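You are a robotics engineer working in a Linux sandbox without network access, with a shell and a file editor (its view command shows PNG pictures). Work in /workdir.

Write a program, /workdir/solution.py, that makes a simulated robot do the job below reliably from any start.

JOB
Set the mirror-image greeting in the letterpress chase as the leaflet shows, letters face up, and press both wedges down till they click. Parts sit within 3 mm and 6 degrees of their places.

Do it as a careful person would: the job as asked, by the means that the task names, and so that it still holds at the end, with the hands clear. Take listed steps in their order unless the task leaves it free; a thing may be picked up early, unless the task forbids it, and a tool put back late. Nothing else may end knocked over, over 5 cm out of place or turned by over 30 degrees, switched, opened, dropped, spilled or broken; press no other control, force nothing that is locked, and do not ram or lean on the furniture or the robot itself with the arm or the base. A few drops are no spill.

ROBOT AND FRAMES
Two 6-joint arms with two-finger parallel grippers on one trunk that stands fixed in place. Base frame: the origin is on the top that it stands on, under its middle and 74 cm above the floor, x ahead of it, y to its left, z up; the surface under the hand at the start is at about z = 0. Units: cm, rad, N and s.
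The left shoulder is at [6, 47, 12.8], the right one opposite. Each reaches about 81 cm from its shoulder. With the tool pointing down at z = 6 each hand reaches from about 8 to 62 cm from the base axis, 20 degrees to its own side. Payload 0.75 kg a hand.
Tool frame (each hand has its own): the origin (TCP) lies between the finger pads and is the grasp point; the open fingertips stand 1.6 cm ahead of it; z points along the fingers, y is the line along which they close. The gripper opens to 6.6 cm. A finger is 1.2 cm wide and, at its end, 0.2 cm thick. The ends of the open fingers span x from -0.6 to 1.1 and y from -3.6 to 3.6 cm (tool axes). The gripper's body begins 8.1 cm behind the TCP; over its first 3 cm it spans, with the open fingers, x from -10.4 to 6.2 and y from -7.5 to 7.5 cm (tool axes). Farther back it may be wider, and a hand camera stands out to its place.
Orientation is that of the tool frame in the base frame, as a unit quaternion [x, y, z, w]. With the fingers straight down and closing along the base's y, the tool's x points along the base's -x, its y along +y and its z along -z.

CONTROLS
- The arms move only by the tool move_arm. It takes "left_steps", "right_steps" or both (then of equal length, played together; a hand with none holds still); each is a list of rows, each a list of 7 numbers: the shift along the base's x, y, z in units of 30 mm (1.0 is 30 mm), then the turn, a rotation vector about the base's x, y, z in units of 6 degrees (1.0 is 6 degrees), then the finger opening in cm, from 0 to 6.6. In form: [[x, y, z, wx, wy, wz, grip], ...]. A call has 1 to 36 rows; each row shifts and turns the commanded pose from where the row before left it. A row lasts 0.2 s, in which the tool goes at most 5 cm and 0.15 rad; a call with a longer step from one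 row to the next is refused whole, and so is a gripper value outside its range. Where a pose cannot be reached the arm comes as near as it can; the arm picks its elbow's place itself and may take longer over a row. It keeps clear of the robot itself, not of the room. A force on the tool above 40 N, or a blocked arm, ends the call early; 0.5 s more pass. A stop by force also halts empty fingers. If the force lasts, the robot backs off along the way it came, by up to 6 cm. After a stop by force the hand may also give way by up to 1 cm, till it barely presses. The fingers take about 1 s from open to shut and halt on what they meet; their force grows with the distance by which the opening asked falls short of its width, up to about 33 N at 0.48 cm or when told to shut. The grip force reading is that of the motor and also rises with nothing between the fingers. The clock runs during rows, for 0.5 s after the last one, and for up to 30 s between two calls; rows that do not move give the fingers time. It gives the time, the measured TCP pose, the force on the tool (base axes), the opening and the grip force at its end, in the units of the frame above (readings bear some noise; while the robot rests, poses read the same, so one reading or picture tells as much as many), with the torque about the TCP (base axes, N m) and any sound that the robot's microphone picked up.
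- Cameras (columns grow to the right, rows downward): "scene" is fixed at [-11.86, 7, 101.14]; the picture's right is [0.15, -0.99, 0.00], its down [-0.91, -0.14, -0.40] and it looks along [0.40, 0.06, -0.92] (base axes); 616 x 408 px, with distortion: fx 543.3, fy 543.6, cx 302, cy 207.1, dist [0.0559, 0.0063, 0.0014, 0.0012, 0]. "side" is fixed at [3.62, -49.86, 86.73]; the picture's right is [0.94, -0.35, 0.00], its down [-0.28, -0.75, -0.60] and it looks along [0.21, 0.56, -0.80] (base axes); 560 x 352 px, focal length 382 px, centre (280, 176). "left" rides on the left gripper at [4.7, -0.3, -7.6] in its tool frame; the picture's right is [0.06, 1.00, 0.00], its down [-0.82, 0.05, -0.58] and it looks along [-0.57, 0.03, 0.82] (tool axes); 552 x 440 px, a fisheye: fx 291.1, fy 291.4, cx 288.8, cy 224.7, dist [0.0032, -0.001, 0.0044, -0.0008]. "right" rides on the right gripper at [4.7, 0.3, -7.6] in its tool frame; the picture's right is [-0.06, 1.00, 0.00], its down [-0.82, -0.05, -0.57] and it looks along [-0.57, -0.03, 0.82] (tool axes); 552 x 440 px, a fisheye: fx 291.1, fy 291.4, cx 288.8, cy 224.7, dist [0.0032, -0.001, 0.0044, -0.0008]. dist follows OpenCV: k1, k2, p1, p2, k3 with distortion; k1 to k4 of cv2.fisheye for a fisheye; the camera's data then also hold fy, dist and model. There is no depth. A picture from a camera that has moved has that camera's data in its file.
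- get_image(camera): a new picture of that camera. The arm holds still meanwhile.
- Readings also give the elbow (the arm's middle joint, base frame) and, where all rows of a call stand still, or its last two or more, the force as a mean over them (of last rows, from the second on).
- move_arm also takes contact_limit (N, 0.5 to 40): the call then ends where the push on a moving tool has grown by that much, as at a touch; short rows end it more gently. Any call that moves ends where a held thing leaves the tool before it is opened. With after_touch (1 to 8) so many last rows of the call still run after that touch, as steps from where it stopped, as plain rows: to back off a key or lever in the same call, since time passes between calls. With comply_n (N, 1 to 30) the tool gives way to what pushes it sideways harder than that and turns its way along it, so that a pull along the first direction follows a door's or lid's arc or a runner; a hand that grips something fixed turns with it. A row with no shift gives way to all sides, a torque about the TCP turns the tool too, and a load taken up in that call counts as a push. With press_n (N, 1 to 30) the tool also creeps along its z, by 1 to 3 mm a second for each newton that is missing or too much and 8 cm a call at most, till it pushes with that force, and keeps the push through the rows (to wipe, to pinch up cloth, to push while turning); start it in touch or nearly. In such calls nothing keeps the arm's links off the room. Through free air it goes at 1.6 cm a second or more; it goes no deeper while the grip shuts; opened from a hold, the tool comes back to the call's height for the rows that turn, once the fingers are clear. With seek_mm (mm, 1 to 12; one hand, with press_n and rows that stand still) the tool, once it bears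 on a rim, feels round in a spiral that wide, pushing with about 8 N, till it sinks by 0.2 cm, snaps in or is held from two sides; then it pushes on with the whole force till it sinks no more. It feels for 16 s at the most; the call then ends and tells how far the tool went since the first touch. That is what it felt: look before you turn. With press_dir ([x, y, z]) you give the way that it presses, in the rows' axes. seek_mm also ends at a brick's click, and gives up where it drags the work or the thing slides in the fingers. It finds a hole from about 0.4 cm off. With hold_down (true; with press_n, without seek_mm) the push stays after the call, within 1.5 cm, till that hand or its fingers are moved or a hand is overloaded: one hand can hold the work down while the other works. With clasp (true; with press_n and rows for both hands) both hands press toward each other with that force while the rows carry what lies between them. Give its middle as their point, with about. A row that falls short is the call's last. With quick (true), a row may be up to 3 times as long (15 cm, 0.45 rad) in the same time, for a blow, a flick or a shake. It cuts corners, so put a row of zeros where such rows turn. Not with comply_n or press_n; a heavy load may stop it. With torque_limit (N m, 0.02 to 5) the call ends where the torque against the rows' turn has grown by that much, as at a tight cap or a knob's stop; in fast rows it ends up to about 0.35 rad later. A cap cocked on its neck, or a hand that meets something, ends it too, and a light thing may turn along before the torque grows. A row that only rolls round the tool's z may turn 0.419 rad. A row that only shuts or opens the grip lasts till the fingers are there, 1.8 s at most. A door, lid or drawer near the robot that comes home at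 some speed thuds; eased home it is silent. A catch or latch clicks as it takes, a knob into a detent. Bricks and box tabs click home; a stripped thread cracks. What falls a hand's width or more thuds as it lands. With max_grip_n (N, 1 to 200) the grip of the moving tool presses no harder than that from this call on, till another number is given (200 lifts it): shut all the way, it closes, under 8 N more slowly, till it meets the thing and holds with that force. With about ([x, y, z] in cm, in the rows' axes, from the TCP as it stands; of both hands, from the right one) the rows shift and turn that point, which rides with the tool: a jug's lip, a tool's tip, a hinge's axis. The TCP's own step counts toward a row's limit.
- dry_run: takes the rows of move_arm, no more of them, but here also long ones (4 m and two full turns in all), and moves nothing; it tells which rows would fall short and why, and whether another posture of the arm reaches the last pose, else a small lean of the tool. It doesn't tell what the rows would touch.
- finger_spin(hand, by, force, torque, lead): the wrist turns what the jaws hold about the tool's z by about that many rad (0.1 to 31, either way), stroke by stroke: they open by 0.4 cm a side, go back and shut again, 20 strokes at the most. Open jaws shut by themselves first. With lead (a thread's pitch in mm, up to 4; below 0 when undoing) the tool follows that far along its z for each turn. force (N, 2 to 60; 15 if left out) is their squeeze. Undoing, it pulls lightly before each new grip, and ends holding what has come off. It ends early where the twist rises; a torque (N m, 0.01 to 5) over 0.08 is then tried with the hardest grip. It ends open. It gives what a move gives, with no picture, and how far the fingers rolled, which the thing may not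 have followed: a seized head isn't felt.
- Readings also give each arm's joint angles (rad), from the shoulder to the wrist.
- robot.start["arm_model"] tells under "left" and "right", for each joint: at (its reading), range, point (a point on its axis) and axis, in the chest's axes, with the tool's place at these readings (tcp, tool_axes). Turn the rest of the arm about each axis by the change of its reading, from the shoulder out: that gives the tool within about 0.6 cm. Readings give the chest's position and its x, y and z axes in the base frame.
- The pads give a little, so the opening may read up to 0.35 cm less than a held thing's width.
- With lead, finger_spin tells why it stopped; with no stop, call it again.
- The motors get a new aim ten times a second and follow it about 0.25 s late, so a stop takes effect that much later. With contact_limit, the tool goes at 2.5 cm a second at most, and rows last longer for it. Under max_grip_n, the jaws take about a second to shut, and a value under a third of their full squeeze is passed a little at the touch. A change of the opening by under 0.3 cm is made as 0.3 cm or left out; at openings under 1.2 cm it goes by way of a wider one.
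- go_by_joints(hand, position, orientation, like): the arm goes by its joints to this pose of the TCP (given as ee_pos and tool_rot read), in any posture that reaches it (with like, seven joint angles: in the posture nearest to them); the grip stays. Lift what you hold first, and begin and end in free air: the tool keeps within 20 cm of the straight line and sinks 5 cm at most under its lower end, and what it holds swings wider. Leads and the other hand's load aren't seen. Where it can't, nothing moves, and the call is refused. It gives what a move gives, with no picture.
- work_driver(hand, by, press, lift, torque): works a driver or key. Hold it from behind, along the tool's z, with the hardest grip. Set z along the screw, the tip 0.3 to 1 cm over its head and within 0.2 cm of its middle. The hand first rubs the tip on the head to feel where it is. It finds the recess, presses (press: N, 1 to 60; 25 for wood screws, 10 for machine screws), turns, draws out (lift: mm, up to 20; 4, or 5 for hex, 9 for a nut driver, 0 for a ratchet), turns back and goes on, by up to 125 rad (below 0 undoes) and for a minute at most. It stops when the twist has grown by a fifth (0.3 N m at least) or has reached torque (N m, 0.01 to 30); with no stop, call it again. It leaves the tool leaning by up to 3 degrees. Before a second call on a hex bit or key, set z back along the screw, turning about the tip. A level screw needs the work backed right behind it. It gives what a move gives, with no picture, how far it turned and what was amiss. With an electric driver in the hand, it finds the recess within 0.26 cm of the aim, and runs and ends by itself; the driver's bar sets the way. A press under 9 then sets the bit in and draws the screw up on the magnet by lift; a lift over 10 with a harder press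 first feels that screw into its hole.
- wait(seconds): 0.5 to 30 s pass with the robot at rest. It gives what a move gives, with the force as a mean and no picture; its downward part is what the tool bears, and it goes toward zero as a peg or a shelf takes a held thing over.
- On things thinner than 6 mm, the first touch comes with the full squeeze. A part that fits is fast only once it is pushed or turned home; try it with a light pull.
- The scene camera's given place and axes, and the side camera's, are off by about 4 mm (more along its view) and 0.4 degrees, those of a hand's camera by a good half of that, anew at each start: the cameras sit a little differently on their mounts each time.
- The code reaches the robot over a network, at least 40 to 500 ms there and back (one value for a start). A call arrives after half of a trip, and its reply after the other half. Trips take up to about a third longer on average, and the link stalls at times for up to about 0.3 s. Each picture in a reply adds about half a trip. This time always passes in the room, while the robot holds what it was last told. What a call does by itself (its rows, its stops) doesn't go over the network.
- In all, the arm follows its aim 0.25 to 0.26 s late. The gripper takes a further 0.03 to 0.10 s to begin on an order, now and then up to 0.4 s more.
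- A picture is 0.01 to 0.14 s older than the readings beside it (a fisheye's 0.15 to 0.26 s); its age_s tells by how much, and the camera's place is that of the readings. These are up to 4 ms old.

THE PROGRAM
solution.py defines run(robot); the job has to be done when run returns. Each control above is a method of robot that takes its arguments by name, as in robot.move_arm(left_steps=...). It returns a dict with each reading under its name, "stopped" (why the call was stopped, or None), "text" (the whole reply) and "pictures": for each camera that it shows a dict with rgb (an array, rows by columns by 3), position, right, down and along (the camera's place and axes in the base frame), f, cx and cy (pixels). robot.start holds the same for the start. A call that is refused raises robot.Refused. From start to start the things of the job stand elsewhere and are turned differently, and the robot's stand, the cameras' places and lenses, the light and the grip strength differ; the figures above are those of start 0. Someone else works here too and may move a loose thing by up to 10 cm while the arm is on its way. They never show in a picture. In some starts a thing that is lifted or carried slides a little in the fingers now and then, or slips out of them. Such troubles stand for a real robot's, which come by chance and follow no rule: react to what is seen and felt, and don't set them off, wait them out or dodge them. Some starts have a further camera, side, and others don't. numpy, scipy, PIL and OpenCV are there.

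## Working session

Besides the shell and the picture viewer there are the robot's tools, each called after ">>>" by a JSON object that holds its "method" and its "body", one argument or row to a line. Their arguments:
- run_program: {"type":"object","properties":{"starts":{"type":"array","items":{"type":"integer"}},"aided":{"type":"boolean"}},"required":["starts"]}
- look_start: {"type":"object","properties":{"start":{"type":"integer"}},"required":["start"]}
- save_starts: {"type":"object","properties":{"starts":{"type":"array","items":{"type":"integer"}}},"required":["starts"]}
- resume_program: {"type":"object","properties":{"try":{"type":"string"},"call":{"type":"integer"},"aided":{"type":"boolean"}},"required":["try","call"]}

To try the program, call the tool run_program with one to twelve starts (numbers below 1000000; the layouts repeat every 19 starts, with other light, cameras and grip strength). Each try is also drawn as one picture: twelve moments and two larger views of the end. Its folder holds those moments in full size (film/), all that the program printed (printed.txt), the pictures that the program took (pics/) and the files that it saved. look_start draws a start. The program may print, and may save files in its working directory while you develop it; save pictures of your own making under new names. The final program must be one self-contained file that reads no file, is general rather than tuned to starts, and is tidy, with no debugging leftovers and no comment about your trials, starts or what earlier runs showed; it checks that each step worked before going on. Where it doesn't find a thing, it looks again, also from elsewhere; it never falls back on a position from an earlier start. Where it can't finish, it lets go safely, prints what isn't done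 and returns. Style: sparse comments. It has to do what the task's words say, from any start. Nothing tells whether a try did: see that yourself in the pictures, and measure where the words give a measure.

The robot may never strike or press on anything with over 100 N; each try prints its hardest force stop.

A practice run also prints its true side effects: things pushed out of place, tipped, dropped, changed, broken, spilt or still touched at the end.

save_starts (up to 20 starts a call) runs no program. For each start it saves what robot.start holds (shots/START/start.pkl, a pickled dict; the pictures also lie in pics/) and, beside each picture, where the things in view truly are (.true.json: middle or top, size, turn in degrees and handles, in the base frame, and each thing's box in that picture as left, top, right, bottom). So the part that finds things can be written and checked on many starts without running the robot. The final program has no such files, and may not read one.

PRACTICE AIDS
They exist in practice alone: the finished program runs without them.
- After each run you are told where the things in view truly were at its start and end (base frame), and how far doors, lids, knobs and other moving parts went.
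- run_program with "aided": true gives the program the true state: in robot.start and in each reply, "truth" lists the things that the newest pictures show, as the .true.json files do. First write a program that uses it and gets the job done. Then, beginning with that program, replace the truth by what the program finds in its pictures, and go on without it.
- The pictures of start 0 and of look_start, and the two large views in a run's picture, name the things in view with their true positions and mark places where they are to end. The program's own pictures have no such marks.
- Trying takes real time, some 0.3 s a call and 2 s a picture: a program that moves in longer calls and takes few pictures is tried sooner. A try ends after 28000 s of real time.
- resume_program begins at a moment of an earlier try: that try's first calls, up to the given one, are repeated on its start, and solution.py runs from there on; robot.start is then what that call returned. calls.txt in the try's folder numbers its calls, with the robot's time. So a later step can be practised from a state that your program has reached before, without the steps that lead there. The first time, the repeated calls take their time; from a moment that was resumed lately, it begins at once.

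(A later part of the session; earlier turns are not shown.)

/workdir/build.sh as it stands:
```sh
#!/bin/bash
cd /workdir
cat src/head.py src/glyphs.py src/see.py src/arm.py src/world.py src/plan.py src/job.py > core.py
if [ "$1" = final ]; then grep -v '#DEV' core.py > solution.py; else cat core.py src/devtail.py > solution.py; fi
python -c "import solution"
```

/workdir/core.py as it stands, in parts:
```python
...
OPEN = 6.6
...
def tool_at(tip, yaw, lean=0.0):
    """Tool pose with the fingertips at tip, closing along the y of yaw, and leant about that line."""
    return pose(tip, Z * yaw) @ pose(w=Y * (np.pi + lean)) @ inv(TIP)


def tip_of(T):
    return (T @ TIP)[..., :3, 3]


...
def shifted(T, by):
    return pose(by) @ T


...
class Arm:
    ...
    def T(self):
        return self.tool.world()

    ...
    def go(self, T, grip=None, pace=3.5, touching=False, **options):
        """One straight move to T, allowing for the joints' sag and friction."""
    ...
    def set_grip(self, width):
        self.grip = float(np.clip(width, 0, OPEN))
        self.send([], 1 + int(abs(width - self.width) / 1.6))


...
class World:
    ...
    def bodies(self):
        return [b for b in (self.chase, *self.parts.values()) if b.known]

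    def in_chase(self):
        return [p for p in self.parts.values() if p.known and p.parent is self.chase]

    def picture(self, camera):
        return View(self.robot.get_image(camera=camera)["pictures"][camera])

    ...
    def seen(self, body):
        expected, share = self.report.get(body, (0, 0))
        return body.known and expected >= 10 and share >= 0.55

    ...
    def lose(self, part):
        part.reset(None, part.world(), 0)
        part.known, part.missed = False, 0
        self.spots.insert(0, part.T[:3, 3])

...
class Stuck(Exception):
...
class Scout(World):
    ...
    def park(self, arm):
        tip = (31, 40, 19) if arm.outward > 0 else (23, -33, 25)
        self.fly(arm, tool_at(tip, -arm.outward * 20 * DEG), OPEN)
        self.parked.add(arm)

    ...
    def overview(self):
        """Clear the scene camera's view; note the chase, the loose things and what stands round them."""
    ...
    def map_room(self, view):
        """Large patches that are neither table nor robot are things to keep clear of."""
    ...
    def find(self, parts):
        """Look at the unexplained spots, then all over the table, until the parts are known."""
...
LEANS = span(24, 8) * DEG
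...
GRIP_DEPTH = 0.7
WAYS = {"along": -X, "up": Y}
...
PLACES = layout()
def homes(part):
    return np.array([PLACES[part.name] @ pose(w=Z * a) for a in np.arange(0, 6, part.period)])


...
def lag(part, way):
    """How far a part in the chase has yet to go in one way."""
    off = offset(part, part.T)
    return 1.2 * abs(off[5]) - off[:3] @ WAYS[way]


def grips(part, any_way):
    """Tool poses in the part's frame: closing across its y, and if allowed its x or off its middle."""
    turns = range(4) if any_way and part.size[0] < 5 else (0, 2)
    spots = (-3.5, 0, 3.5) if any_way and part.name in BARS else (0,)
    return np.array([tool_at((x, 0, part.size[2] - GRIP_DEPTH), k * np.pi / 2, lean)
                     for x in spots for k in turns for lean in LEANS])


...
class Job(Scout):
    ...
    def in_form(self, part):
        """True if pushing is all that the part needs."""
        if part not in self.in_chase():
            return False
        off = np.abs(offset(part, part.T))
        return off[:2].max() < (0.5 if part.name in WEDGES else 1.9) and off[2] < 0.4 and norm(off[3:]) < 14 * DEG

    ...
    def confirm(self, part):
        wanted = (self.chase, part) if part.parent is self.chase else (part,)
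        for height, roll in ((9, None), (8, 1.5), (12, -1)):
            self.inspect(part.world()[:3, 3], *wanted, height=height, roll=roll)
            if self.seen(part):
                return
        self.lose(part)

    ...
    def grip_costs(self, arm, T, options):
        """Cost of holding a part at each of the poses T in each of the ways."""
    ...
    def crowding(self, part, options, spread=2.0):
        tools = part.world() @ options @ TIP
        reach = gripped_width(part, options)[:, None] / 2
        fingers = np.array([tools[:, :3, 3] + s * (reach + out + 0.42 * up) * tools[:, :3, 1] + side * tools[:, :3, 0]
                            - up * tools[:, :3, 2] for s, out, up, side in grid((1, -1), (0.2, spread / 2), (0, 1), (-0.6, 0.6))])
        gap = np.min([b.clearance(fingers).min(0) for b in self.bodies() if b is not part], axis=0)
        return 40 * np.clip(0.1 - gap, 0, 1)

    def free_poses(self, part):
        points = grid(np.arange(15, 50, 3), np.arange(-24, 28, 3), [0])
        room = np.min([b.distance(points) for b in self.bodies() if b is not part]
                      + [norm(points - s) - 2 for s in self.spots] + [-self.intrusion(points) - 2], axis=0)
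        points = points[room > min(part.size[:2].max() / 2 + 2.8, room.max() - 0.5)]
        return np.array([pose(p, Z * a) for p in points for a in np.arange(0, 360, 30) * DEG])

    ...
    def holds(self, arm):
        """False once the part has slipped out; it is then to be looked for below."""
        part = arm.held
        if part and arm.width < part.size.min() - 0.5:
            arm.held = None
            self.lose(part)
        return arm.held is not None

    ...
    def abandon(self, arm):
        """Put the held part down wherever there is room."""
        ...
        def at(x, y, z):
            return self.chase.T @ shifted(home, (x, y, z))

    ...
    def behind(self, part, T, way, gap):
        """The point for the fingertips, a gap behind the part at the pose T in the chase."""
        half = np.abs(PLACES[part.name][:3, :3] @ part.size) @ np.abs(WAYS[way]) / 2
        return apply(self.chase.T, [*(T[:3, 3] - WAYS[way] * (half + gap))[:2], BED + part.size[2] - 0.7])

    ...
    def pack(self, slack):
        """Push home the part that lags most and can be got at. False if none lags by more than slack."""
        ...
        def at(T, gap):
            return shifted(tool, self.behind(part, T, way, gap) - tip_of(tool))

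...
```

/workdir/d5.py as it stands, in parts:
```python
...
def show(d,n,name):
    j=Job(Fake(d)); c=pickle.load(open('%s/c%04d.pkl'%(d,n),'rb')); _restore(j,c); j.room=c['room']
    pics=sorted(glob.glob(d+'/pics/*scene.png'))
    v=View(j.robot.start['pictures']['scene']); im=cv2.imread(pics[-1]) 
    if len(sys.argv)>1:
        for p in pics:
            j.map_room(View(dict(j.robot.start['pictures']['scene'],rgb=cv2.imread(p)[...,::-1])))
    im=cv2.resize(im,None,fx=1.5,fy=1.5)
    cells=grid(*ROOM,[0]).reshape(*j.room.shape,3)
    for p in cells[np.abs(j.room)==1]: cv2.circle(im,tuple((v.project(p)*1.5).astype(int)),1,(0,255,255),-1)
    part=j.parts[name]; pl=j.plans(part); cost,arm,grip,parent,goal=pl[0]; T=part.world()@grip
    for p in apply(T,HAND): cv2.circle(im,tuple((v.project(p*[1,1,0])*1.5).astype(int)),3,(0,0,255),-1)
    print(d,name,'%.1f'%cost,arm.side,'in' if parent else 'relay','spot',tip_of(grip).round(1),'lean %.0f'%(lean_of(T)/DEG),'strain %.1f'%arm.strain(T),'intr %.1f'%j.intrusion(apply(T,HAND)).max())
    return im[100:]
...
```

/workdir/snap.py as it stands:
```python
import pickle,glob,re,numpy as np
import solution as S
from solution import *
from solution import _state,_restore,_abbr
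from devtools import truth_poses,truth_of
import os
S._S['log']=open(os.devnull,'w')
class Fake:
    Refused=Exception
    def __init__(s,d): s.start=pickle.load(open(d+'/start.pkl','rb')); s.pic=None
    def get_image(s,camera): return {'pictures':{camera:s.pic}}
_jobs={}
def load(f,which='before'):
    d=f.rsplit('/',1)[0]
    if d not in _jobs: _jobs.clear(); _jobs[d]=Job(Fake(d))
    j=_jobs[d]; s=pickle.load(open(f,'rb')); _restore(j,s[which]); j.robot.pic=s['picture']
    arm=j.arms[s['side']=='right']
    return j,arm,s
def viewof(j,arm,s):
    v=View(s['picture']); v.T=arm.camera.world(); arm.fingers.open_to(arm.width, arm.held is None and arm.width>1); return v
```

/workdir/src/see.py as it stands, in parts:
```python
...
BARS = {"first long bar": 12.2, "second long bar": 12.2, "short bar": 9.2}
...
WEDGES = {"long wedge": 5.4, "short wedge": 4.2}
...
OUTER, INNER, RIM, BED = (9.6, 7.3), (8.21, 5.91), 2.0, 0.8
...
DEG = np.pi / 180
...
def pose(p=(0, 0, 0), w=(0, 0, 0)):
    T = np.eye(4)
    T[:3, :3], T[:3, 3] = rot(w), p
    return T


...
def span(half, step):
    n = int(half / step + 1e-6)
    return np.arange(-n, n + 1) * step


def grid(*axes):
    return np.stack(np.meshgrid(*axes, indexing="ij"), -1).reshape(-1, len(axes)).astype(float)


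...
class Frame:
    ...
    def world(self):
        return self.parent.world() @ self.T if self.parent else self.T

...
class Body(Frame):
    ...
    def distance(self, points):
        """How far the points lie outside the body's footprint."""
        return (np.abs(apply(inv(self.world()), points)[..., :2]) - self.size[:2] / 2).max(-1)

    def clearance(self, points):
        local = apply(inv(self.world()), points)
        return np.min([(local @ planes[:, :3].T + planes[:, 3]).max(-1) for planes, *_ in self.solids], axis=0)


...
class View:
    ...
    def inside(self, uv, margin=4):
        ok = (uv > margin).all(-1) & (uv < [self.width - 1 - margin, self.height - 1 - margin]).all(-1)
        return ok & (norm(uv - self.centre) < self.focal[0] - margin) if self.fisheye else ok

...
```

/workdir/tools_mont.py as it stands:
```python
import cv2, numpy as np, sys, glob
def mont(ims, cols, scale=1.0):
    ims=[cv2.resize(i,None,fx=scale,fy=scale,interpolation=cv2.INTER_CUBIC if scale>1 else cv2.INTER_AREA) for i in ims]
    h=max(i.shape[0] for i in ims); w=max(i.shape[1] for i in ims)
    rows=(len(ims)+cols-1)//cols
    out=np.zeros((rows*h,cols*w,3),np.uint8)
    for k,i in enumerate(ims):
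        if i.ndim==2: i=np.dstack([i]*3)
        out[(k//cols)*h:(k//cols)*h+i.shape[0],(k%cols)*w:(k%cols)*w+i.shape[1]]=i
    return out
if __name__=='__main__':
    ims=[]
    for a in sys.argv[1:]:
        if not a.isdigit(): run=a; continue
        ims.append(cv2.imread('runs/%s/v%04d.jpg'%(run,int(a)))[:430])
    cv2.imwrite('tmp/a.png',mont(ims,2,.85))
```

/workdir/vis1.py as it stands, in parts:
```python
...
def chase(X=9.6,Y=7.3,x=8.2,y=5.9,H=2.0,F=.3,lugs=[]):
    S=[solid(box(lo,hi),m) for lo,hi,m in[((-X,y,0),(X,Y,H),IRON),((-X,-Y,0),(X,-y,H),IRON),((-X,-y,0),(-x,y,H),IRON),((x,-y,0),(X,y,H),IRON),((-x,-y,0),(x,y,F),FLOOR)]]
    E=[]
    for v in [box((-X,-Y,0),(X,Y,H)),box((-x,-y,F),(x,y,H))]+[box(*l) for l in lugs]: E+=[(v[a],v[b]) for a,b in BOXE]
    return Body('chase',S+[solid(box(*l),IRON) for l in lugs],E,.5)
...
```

View /workdir/tmp/a.png

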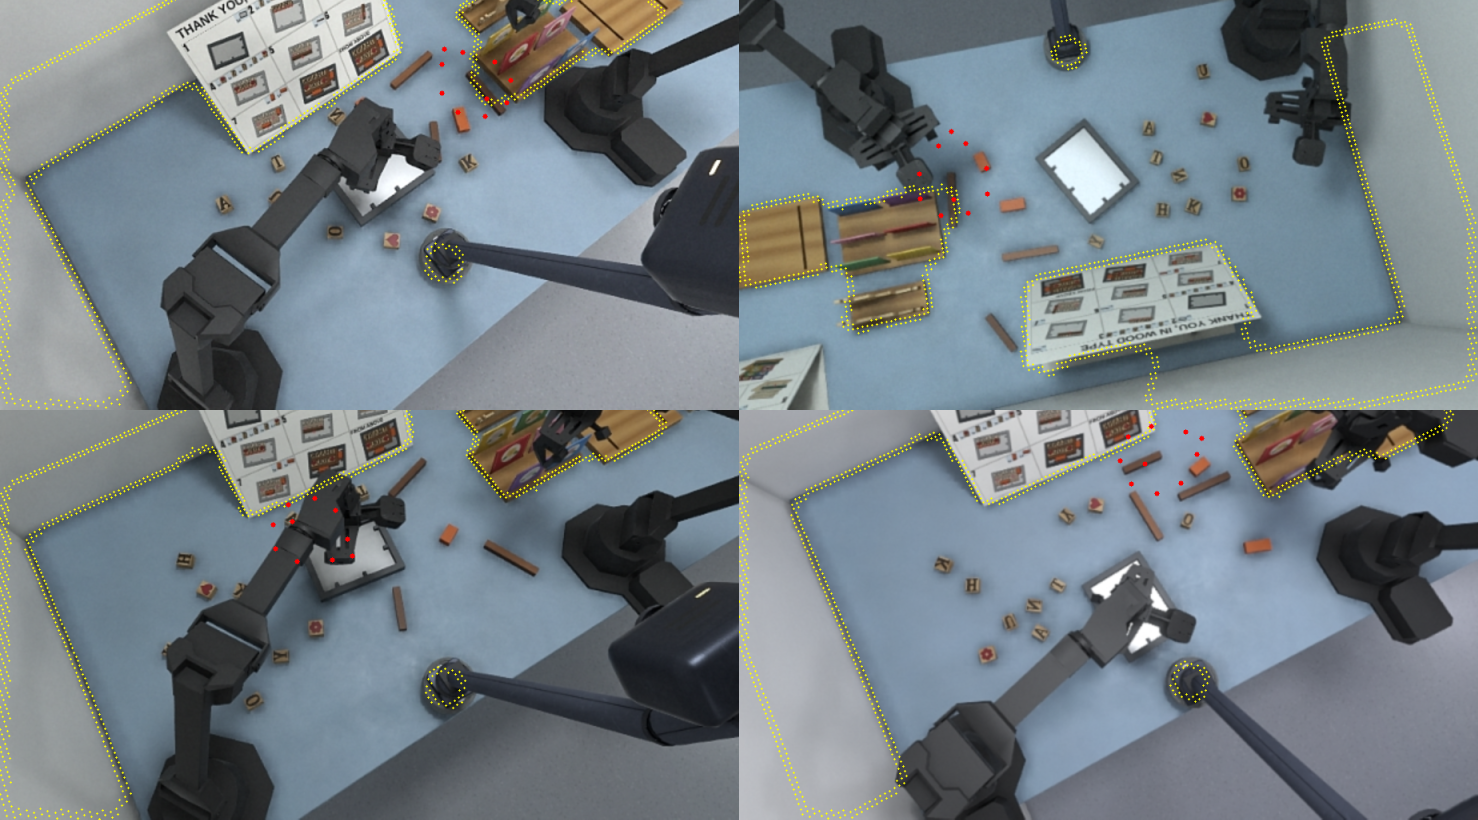

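```bash
cd /workdir && cat > ed.py <<'E'
def sub(f,a,b,n=1):
    f='src/'+f+'.py'; s=open(f).read(); assert s.count(a)>=1,(f,a); assert n==0 or s.count(a)==1,('many',f,a); open(f,'w').write(s.replace(a,b))
E
python - <<'E'
from ed import sub
sub('job','''GRIP_DEPTH = 0.7
''','''GRIP_DEPTH = 0.7
PUSH_GAP = 0.65
''')
sub('job','''    """Tool poses in the part's frame: closing across its y, and if allowed its x or off its middle."""
    turns = range(4) if any_way and part.size[0] < 5 else (0, 2)
    spots = (-3.5, 0, 3.5) if any_way and part.name in BARS else (0,)
    return np.array([tool_at((x, 0, part.size[2] - GRIP_DEPTH), k * np.pi / 2, lean)
                     for x in spots for k in turns for lean in LEANS])
''','''    """Tool poses in the part's frame: closing across its y, and if allowed its x, off its middle or askew."""
    short = part.size[0] < 5
    turns = range(4) if any_way and short else (0, 2)
    spots = span(part.size[0] / 2 - 1.4, 1.5) if any_way and not short else [0]
    tilts = span(18, 18) * DEG if any_way and not short else [0]
    return np.array([pose((x, 0, part.size[2] - GRIP_DEPTH), X * tilt) @ tool_at((0, 0, 0), k * np.pi / 2, lean)
                     for x in spots for tilt in tilts for k in turns for lean in LEANS])
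''')
sub('job','''        self.find(list(self.parts.values()))
        self.finish()

    def finish(self):
        for _ in range(70):
            doubtful = [part for part in self.in_chase() if part.missed >= 3]
            todo = [self.parts[name] for name in PLACES if not self.in_form(self.parts[name])]
            loose = [self.parts[name] for name in WEDGES if name not in self.clicked]
''','''        self.find(self.order)
        self.map_room(self.picture("scene"))
        self.finish()

    def finish(self):
        for _ in range(100):
            doubtful = [part for part in self.in_chase() if part.missed >= 3]
            todo = [part for part in self.order if not self.in_form(part)]
            loose = [self.parts[name] for name in WEDGES if name not in self.clicked]
''')
sub('job','''        self.clicked, self.failed, self.tries = set(), [], collections.Counter()
''','''        self.order = [self.parts[name] for name in PLACES]
        self.clicked, self.failed, self.tries = set(), [], collections.Counter()
''')
sub('job','''                if self.holds(arm):
                    self.abandon(arm)
            with contextlib.suppress(self.robot.Refused):
                self.park(arm)

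    def set(self, part):
        """One step towards the part's place."""
        self.find([part])
        if not self.pack(0.15 if part.name in WEDGES else 0.25 if part.name in list(BARS)[1:] else 0.45):
            self.move(part)
            if part in self.in_chase() and not self.seen(part):
                self.confirm(part)
''','''                if self.holds(arm):
                    self.abandon(arm)
            with contextlib.suppress(self.robot.Refused):
                if self.holds(arm):
                    arm.go(shifted(arm.T, -Z * arm.held.world()[2, 3]), contact_limit=10)
                    arm.set_grip(OPEN)
                self.park(arm)

    def set(self, part):
        """One step towards the part's place: pack the form, take out what is jammed or too early, or put the part in."""
        self.find([part])
        slack = 0.15 if part.name in WEDGES else 0.25 if part.name in list(BARS)[1:] else 0.45
        if self.pack(slack):
            return
        placed = [p for p in self.order if p in self.in_chase() and p is not part]
        jammed = [p for p in placed if p.name not in WEDGES and max(lag(p, way) for way in WAYS) > slack + 0.35]
        early = [p for p in placed if self.order.index(p) > self.order.index(part)]
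        if not jammed + early:
            self.move(part, True)
            if part in self.in_chase() and not self.seen(part):
                self.confirm(part)
        elif self.clicked:
            raise Stuck("the form is locked with a part out of place")
        elif not self.tries["check"]:
            self.tries["check"] += 1
            self.confirm((jammed + [part])[0])
        else:
            self.move(placed[-1], False)
''')
sub('job','''    def plans(self, part):
        """Ways to take the part to its place, or else to a spot on the table from where that is easier."""
        straight, any_way, places = grips(part, False), grips(part, True), homes(part)
        plans, into = [], {}
        for arm in self.arms:
            into[arm] = self.grip_costs(arm, self.chase.T @ places, straight)
            total = into[arm] + self.grip_costs(arm, part.world(), straight) + self.crowding(part, straight)
            plans += [(c + (arm in self.parked), arm, straight[j], self.chase, places[i])
                      for (i, j), c in np.ndenumerate(total)]
        if min(map(first, plans)) > 8:
            stops = self.free_poses(part)
            onward = np.min([(self.grip_costs(a, stops, straight) + into[a].min(0)).min(1) for a in self.arms], 0)
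            for arm in self.arms:
                total = (self.grip_costs(arm, stops, any_way) + onward[:, None] + 7 + np.abs(tip_of(any_way)[:, 0])
                         + self.grip_costs(arm, part.world(), any_way) + self.crowding(part, any_way))
                plans += [(total[i, j], arm, any_way[j], None, stops[i]) for j, i in enumerate(total.argmin(0))]
        return sorted(plans, key=first)

    def move(self, part):
        for _ in range(12):
            cost, arm, grip, parent, goal = self.plans(part)[0]
''','''    def plans(self, part, inward):
        """Ways to take the part to its place, or else to a spot on the table from where that is easier."""
        straight, any_way, places = grips(part, False), grips(part, True), homes(part)
        plans, into = [], {}
        for arm in self.arms:
            into[arm] = self.grip_costs(arm, self.chase.T @ places, straight)
            total = into[arm] + self.grip_costs(arm, part.world(), straight) + self.crowding(part, straight)
            plans += [(c + (arm in self.parked), arm, straight[j], self.chase, places[i])
                      for (i, j), c in np.ndenumerate(total) if inward]
        if min(map(first, plans), default=np.inf) > 8:
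            stops = self.free_poses(part)
            onward = np.min([(self.grip_costs(a, stops, straight) + into[a].min(0)).min(1) for a in self.arms], 0)
            awkward = self.crowding(part, any_way) + 7 + 0.7 * np.abs(tip_of(any_way)[:, 0]) + 14 * np.abs(any_way[:, 2, 1])
            for arm in self.arms:
                taking = self.grip_costs(arm, part.world(), any_way) + awkward
                for j in taking.argsort()[:16]:
                    total = taking[j] + self.grip_costs(arm, stops, any_way[j:j + 1])[:, 0] + onward
                    plans.append((total.min(), arm, any_way[j], None, stops[total.argmin()]))
        return sorted(plans, key=first)

    def move(self, part, inward):
        for _ in range(12):
            cost, arm, grip, parent, goal = self.plans(part, inward)[0]
''')
sub('job','''            for key in (*WAYS, "press"):
                self.tries[part, key] = 0
''','''            self.tries.clear()
''')
sub('job','''+ 0.25 - BED - tips, 0.15)''','''+ 0.45 - BED - tips, 0.15)''')
sub('job','''            return (1.0 + min(x, 0.25), -0.45), (1.0 + min(x, 0.25), 0.08), 0.15
        return (0.45, -1.0 - min(y, 0.25)), (-0.08, -1.0 - min(y, 0.25)), 0.15''','''            return (1.0 + min(x, 0.18), -0.45), (1.0 + min(x, 0.18), 0.08), 0.15
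        return (0.45, -1.0 - min(y, 0.18)), (-0.08, -1.0 - min(y, 0.18)), 0.15''')
sub('job','''        tip = self.behind(part, part.T, way, 0.75)
        points = tip + grid([-0.6, 0, 0.6], [-0.6, 0, 0.6], [-0.1]) @ self.chase.T[:3, :3].T
        clear = all(body.clearance(points).min() > 0 for body in self.bodies() if body is not part)
        return clear and self.in_form(part) and part.name not in WEDGES and self.tries[part, way] < 3
''','''        blade = [a * (0.12 + 0.42 * up) * WAYS[way] + b * np.cross(Z, WAYS[way]) + (up - 0.1) * Z
                 for a, b, up in grid((1, -1), (0.65, 0, -0.65), (0, 0.35, 0.7))]
        points = self.behind(part, part.T, way, PUSH_GAP) + blade @ self.chase.T[:3, :3].T
        clear = all(body.clearance(points).min() > 0 for body in self.bodies() if body is not part)
        return clear and self.in_form(part) and part.name not in WEDGES and self.tries[part, way] < 3
''')
sub('job','0.75), (yaw','PUSH_GAP), (yaw')
sub('job','at(part.T, 0.75)','at(part.T, PUSH_GAP)',0)
sub('plan','''        self.clutter |= odd & view.inside(uv) & (self.chase.distance(cells) > 2) & (cells[..., 0] > 8)
''','''        self.clutter |= odd & view.inside(uv) & (cells[..., 0] > 8)
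        self.clutter &= np.min([body.distance(cells) for body in self.bodies()], axis=0) > 2
''')
sub('plan','0.7 * np.maximum(self.intrusion','1.1 * np.maximum(self.intrusion')
sub('plan','''        for height, roll, further in ((11, None, []), (14, None, []), (17, None, sweep), (8, 1.5, [])):
            visited = []
''','''        for height, roll, further in ((11, None, []), (16, None, sweep), (8, 1.5, []), (13, -1, sweep)):
            visited = []
''')
sub('plan','''            else:
                return
            self.overview()
''','''            else:
                return
            # What is missing may have been taken for something like it.
            missing = {p.material for p in parts if not p.known}
            for part in self.parts.values():
                if further and part.known and part.parent is None and part.material in missing:
                    self.lose(part)
            self.overview()
''')
E
sed -i 's/pl=j.plans(part)/pl=j.plans(part,True)/; s/^    if len(sys.argv)>1:/    if 1:/' d5.py; sed -i "s/pics=sorted(glob.glob(d+'\/pics\/\*scene.png'))/pics=sorted(glob.glob(d+'\/pics\/*scene.png'))/" d5.py; ./build.sh && time python d5.py
```

```text
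runs/011_start18 second long bar 14.1 right relay spot [0.  0.  0.9] lean 24 strain 0.1 intr -0.8
runs/011_start21 second long bar 12.1 right in spot [0.  0.  0.9] lean 24 strain 0.2 intr 0.8
runs/011_start15 A 11.6 left relay spot [0.  0.  1.4] lean 24 strain 0.8 intr -2.4
runs/011_start8 short bar 12.6 right relay spot [0.  0.  0.9] lean 18 strain 0.1 intr -2.1
real	0m1.849s
user	0m1.919s
sys	0m0.140s
```

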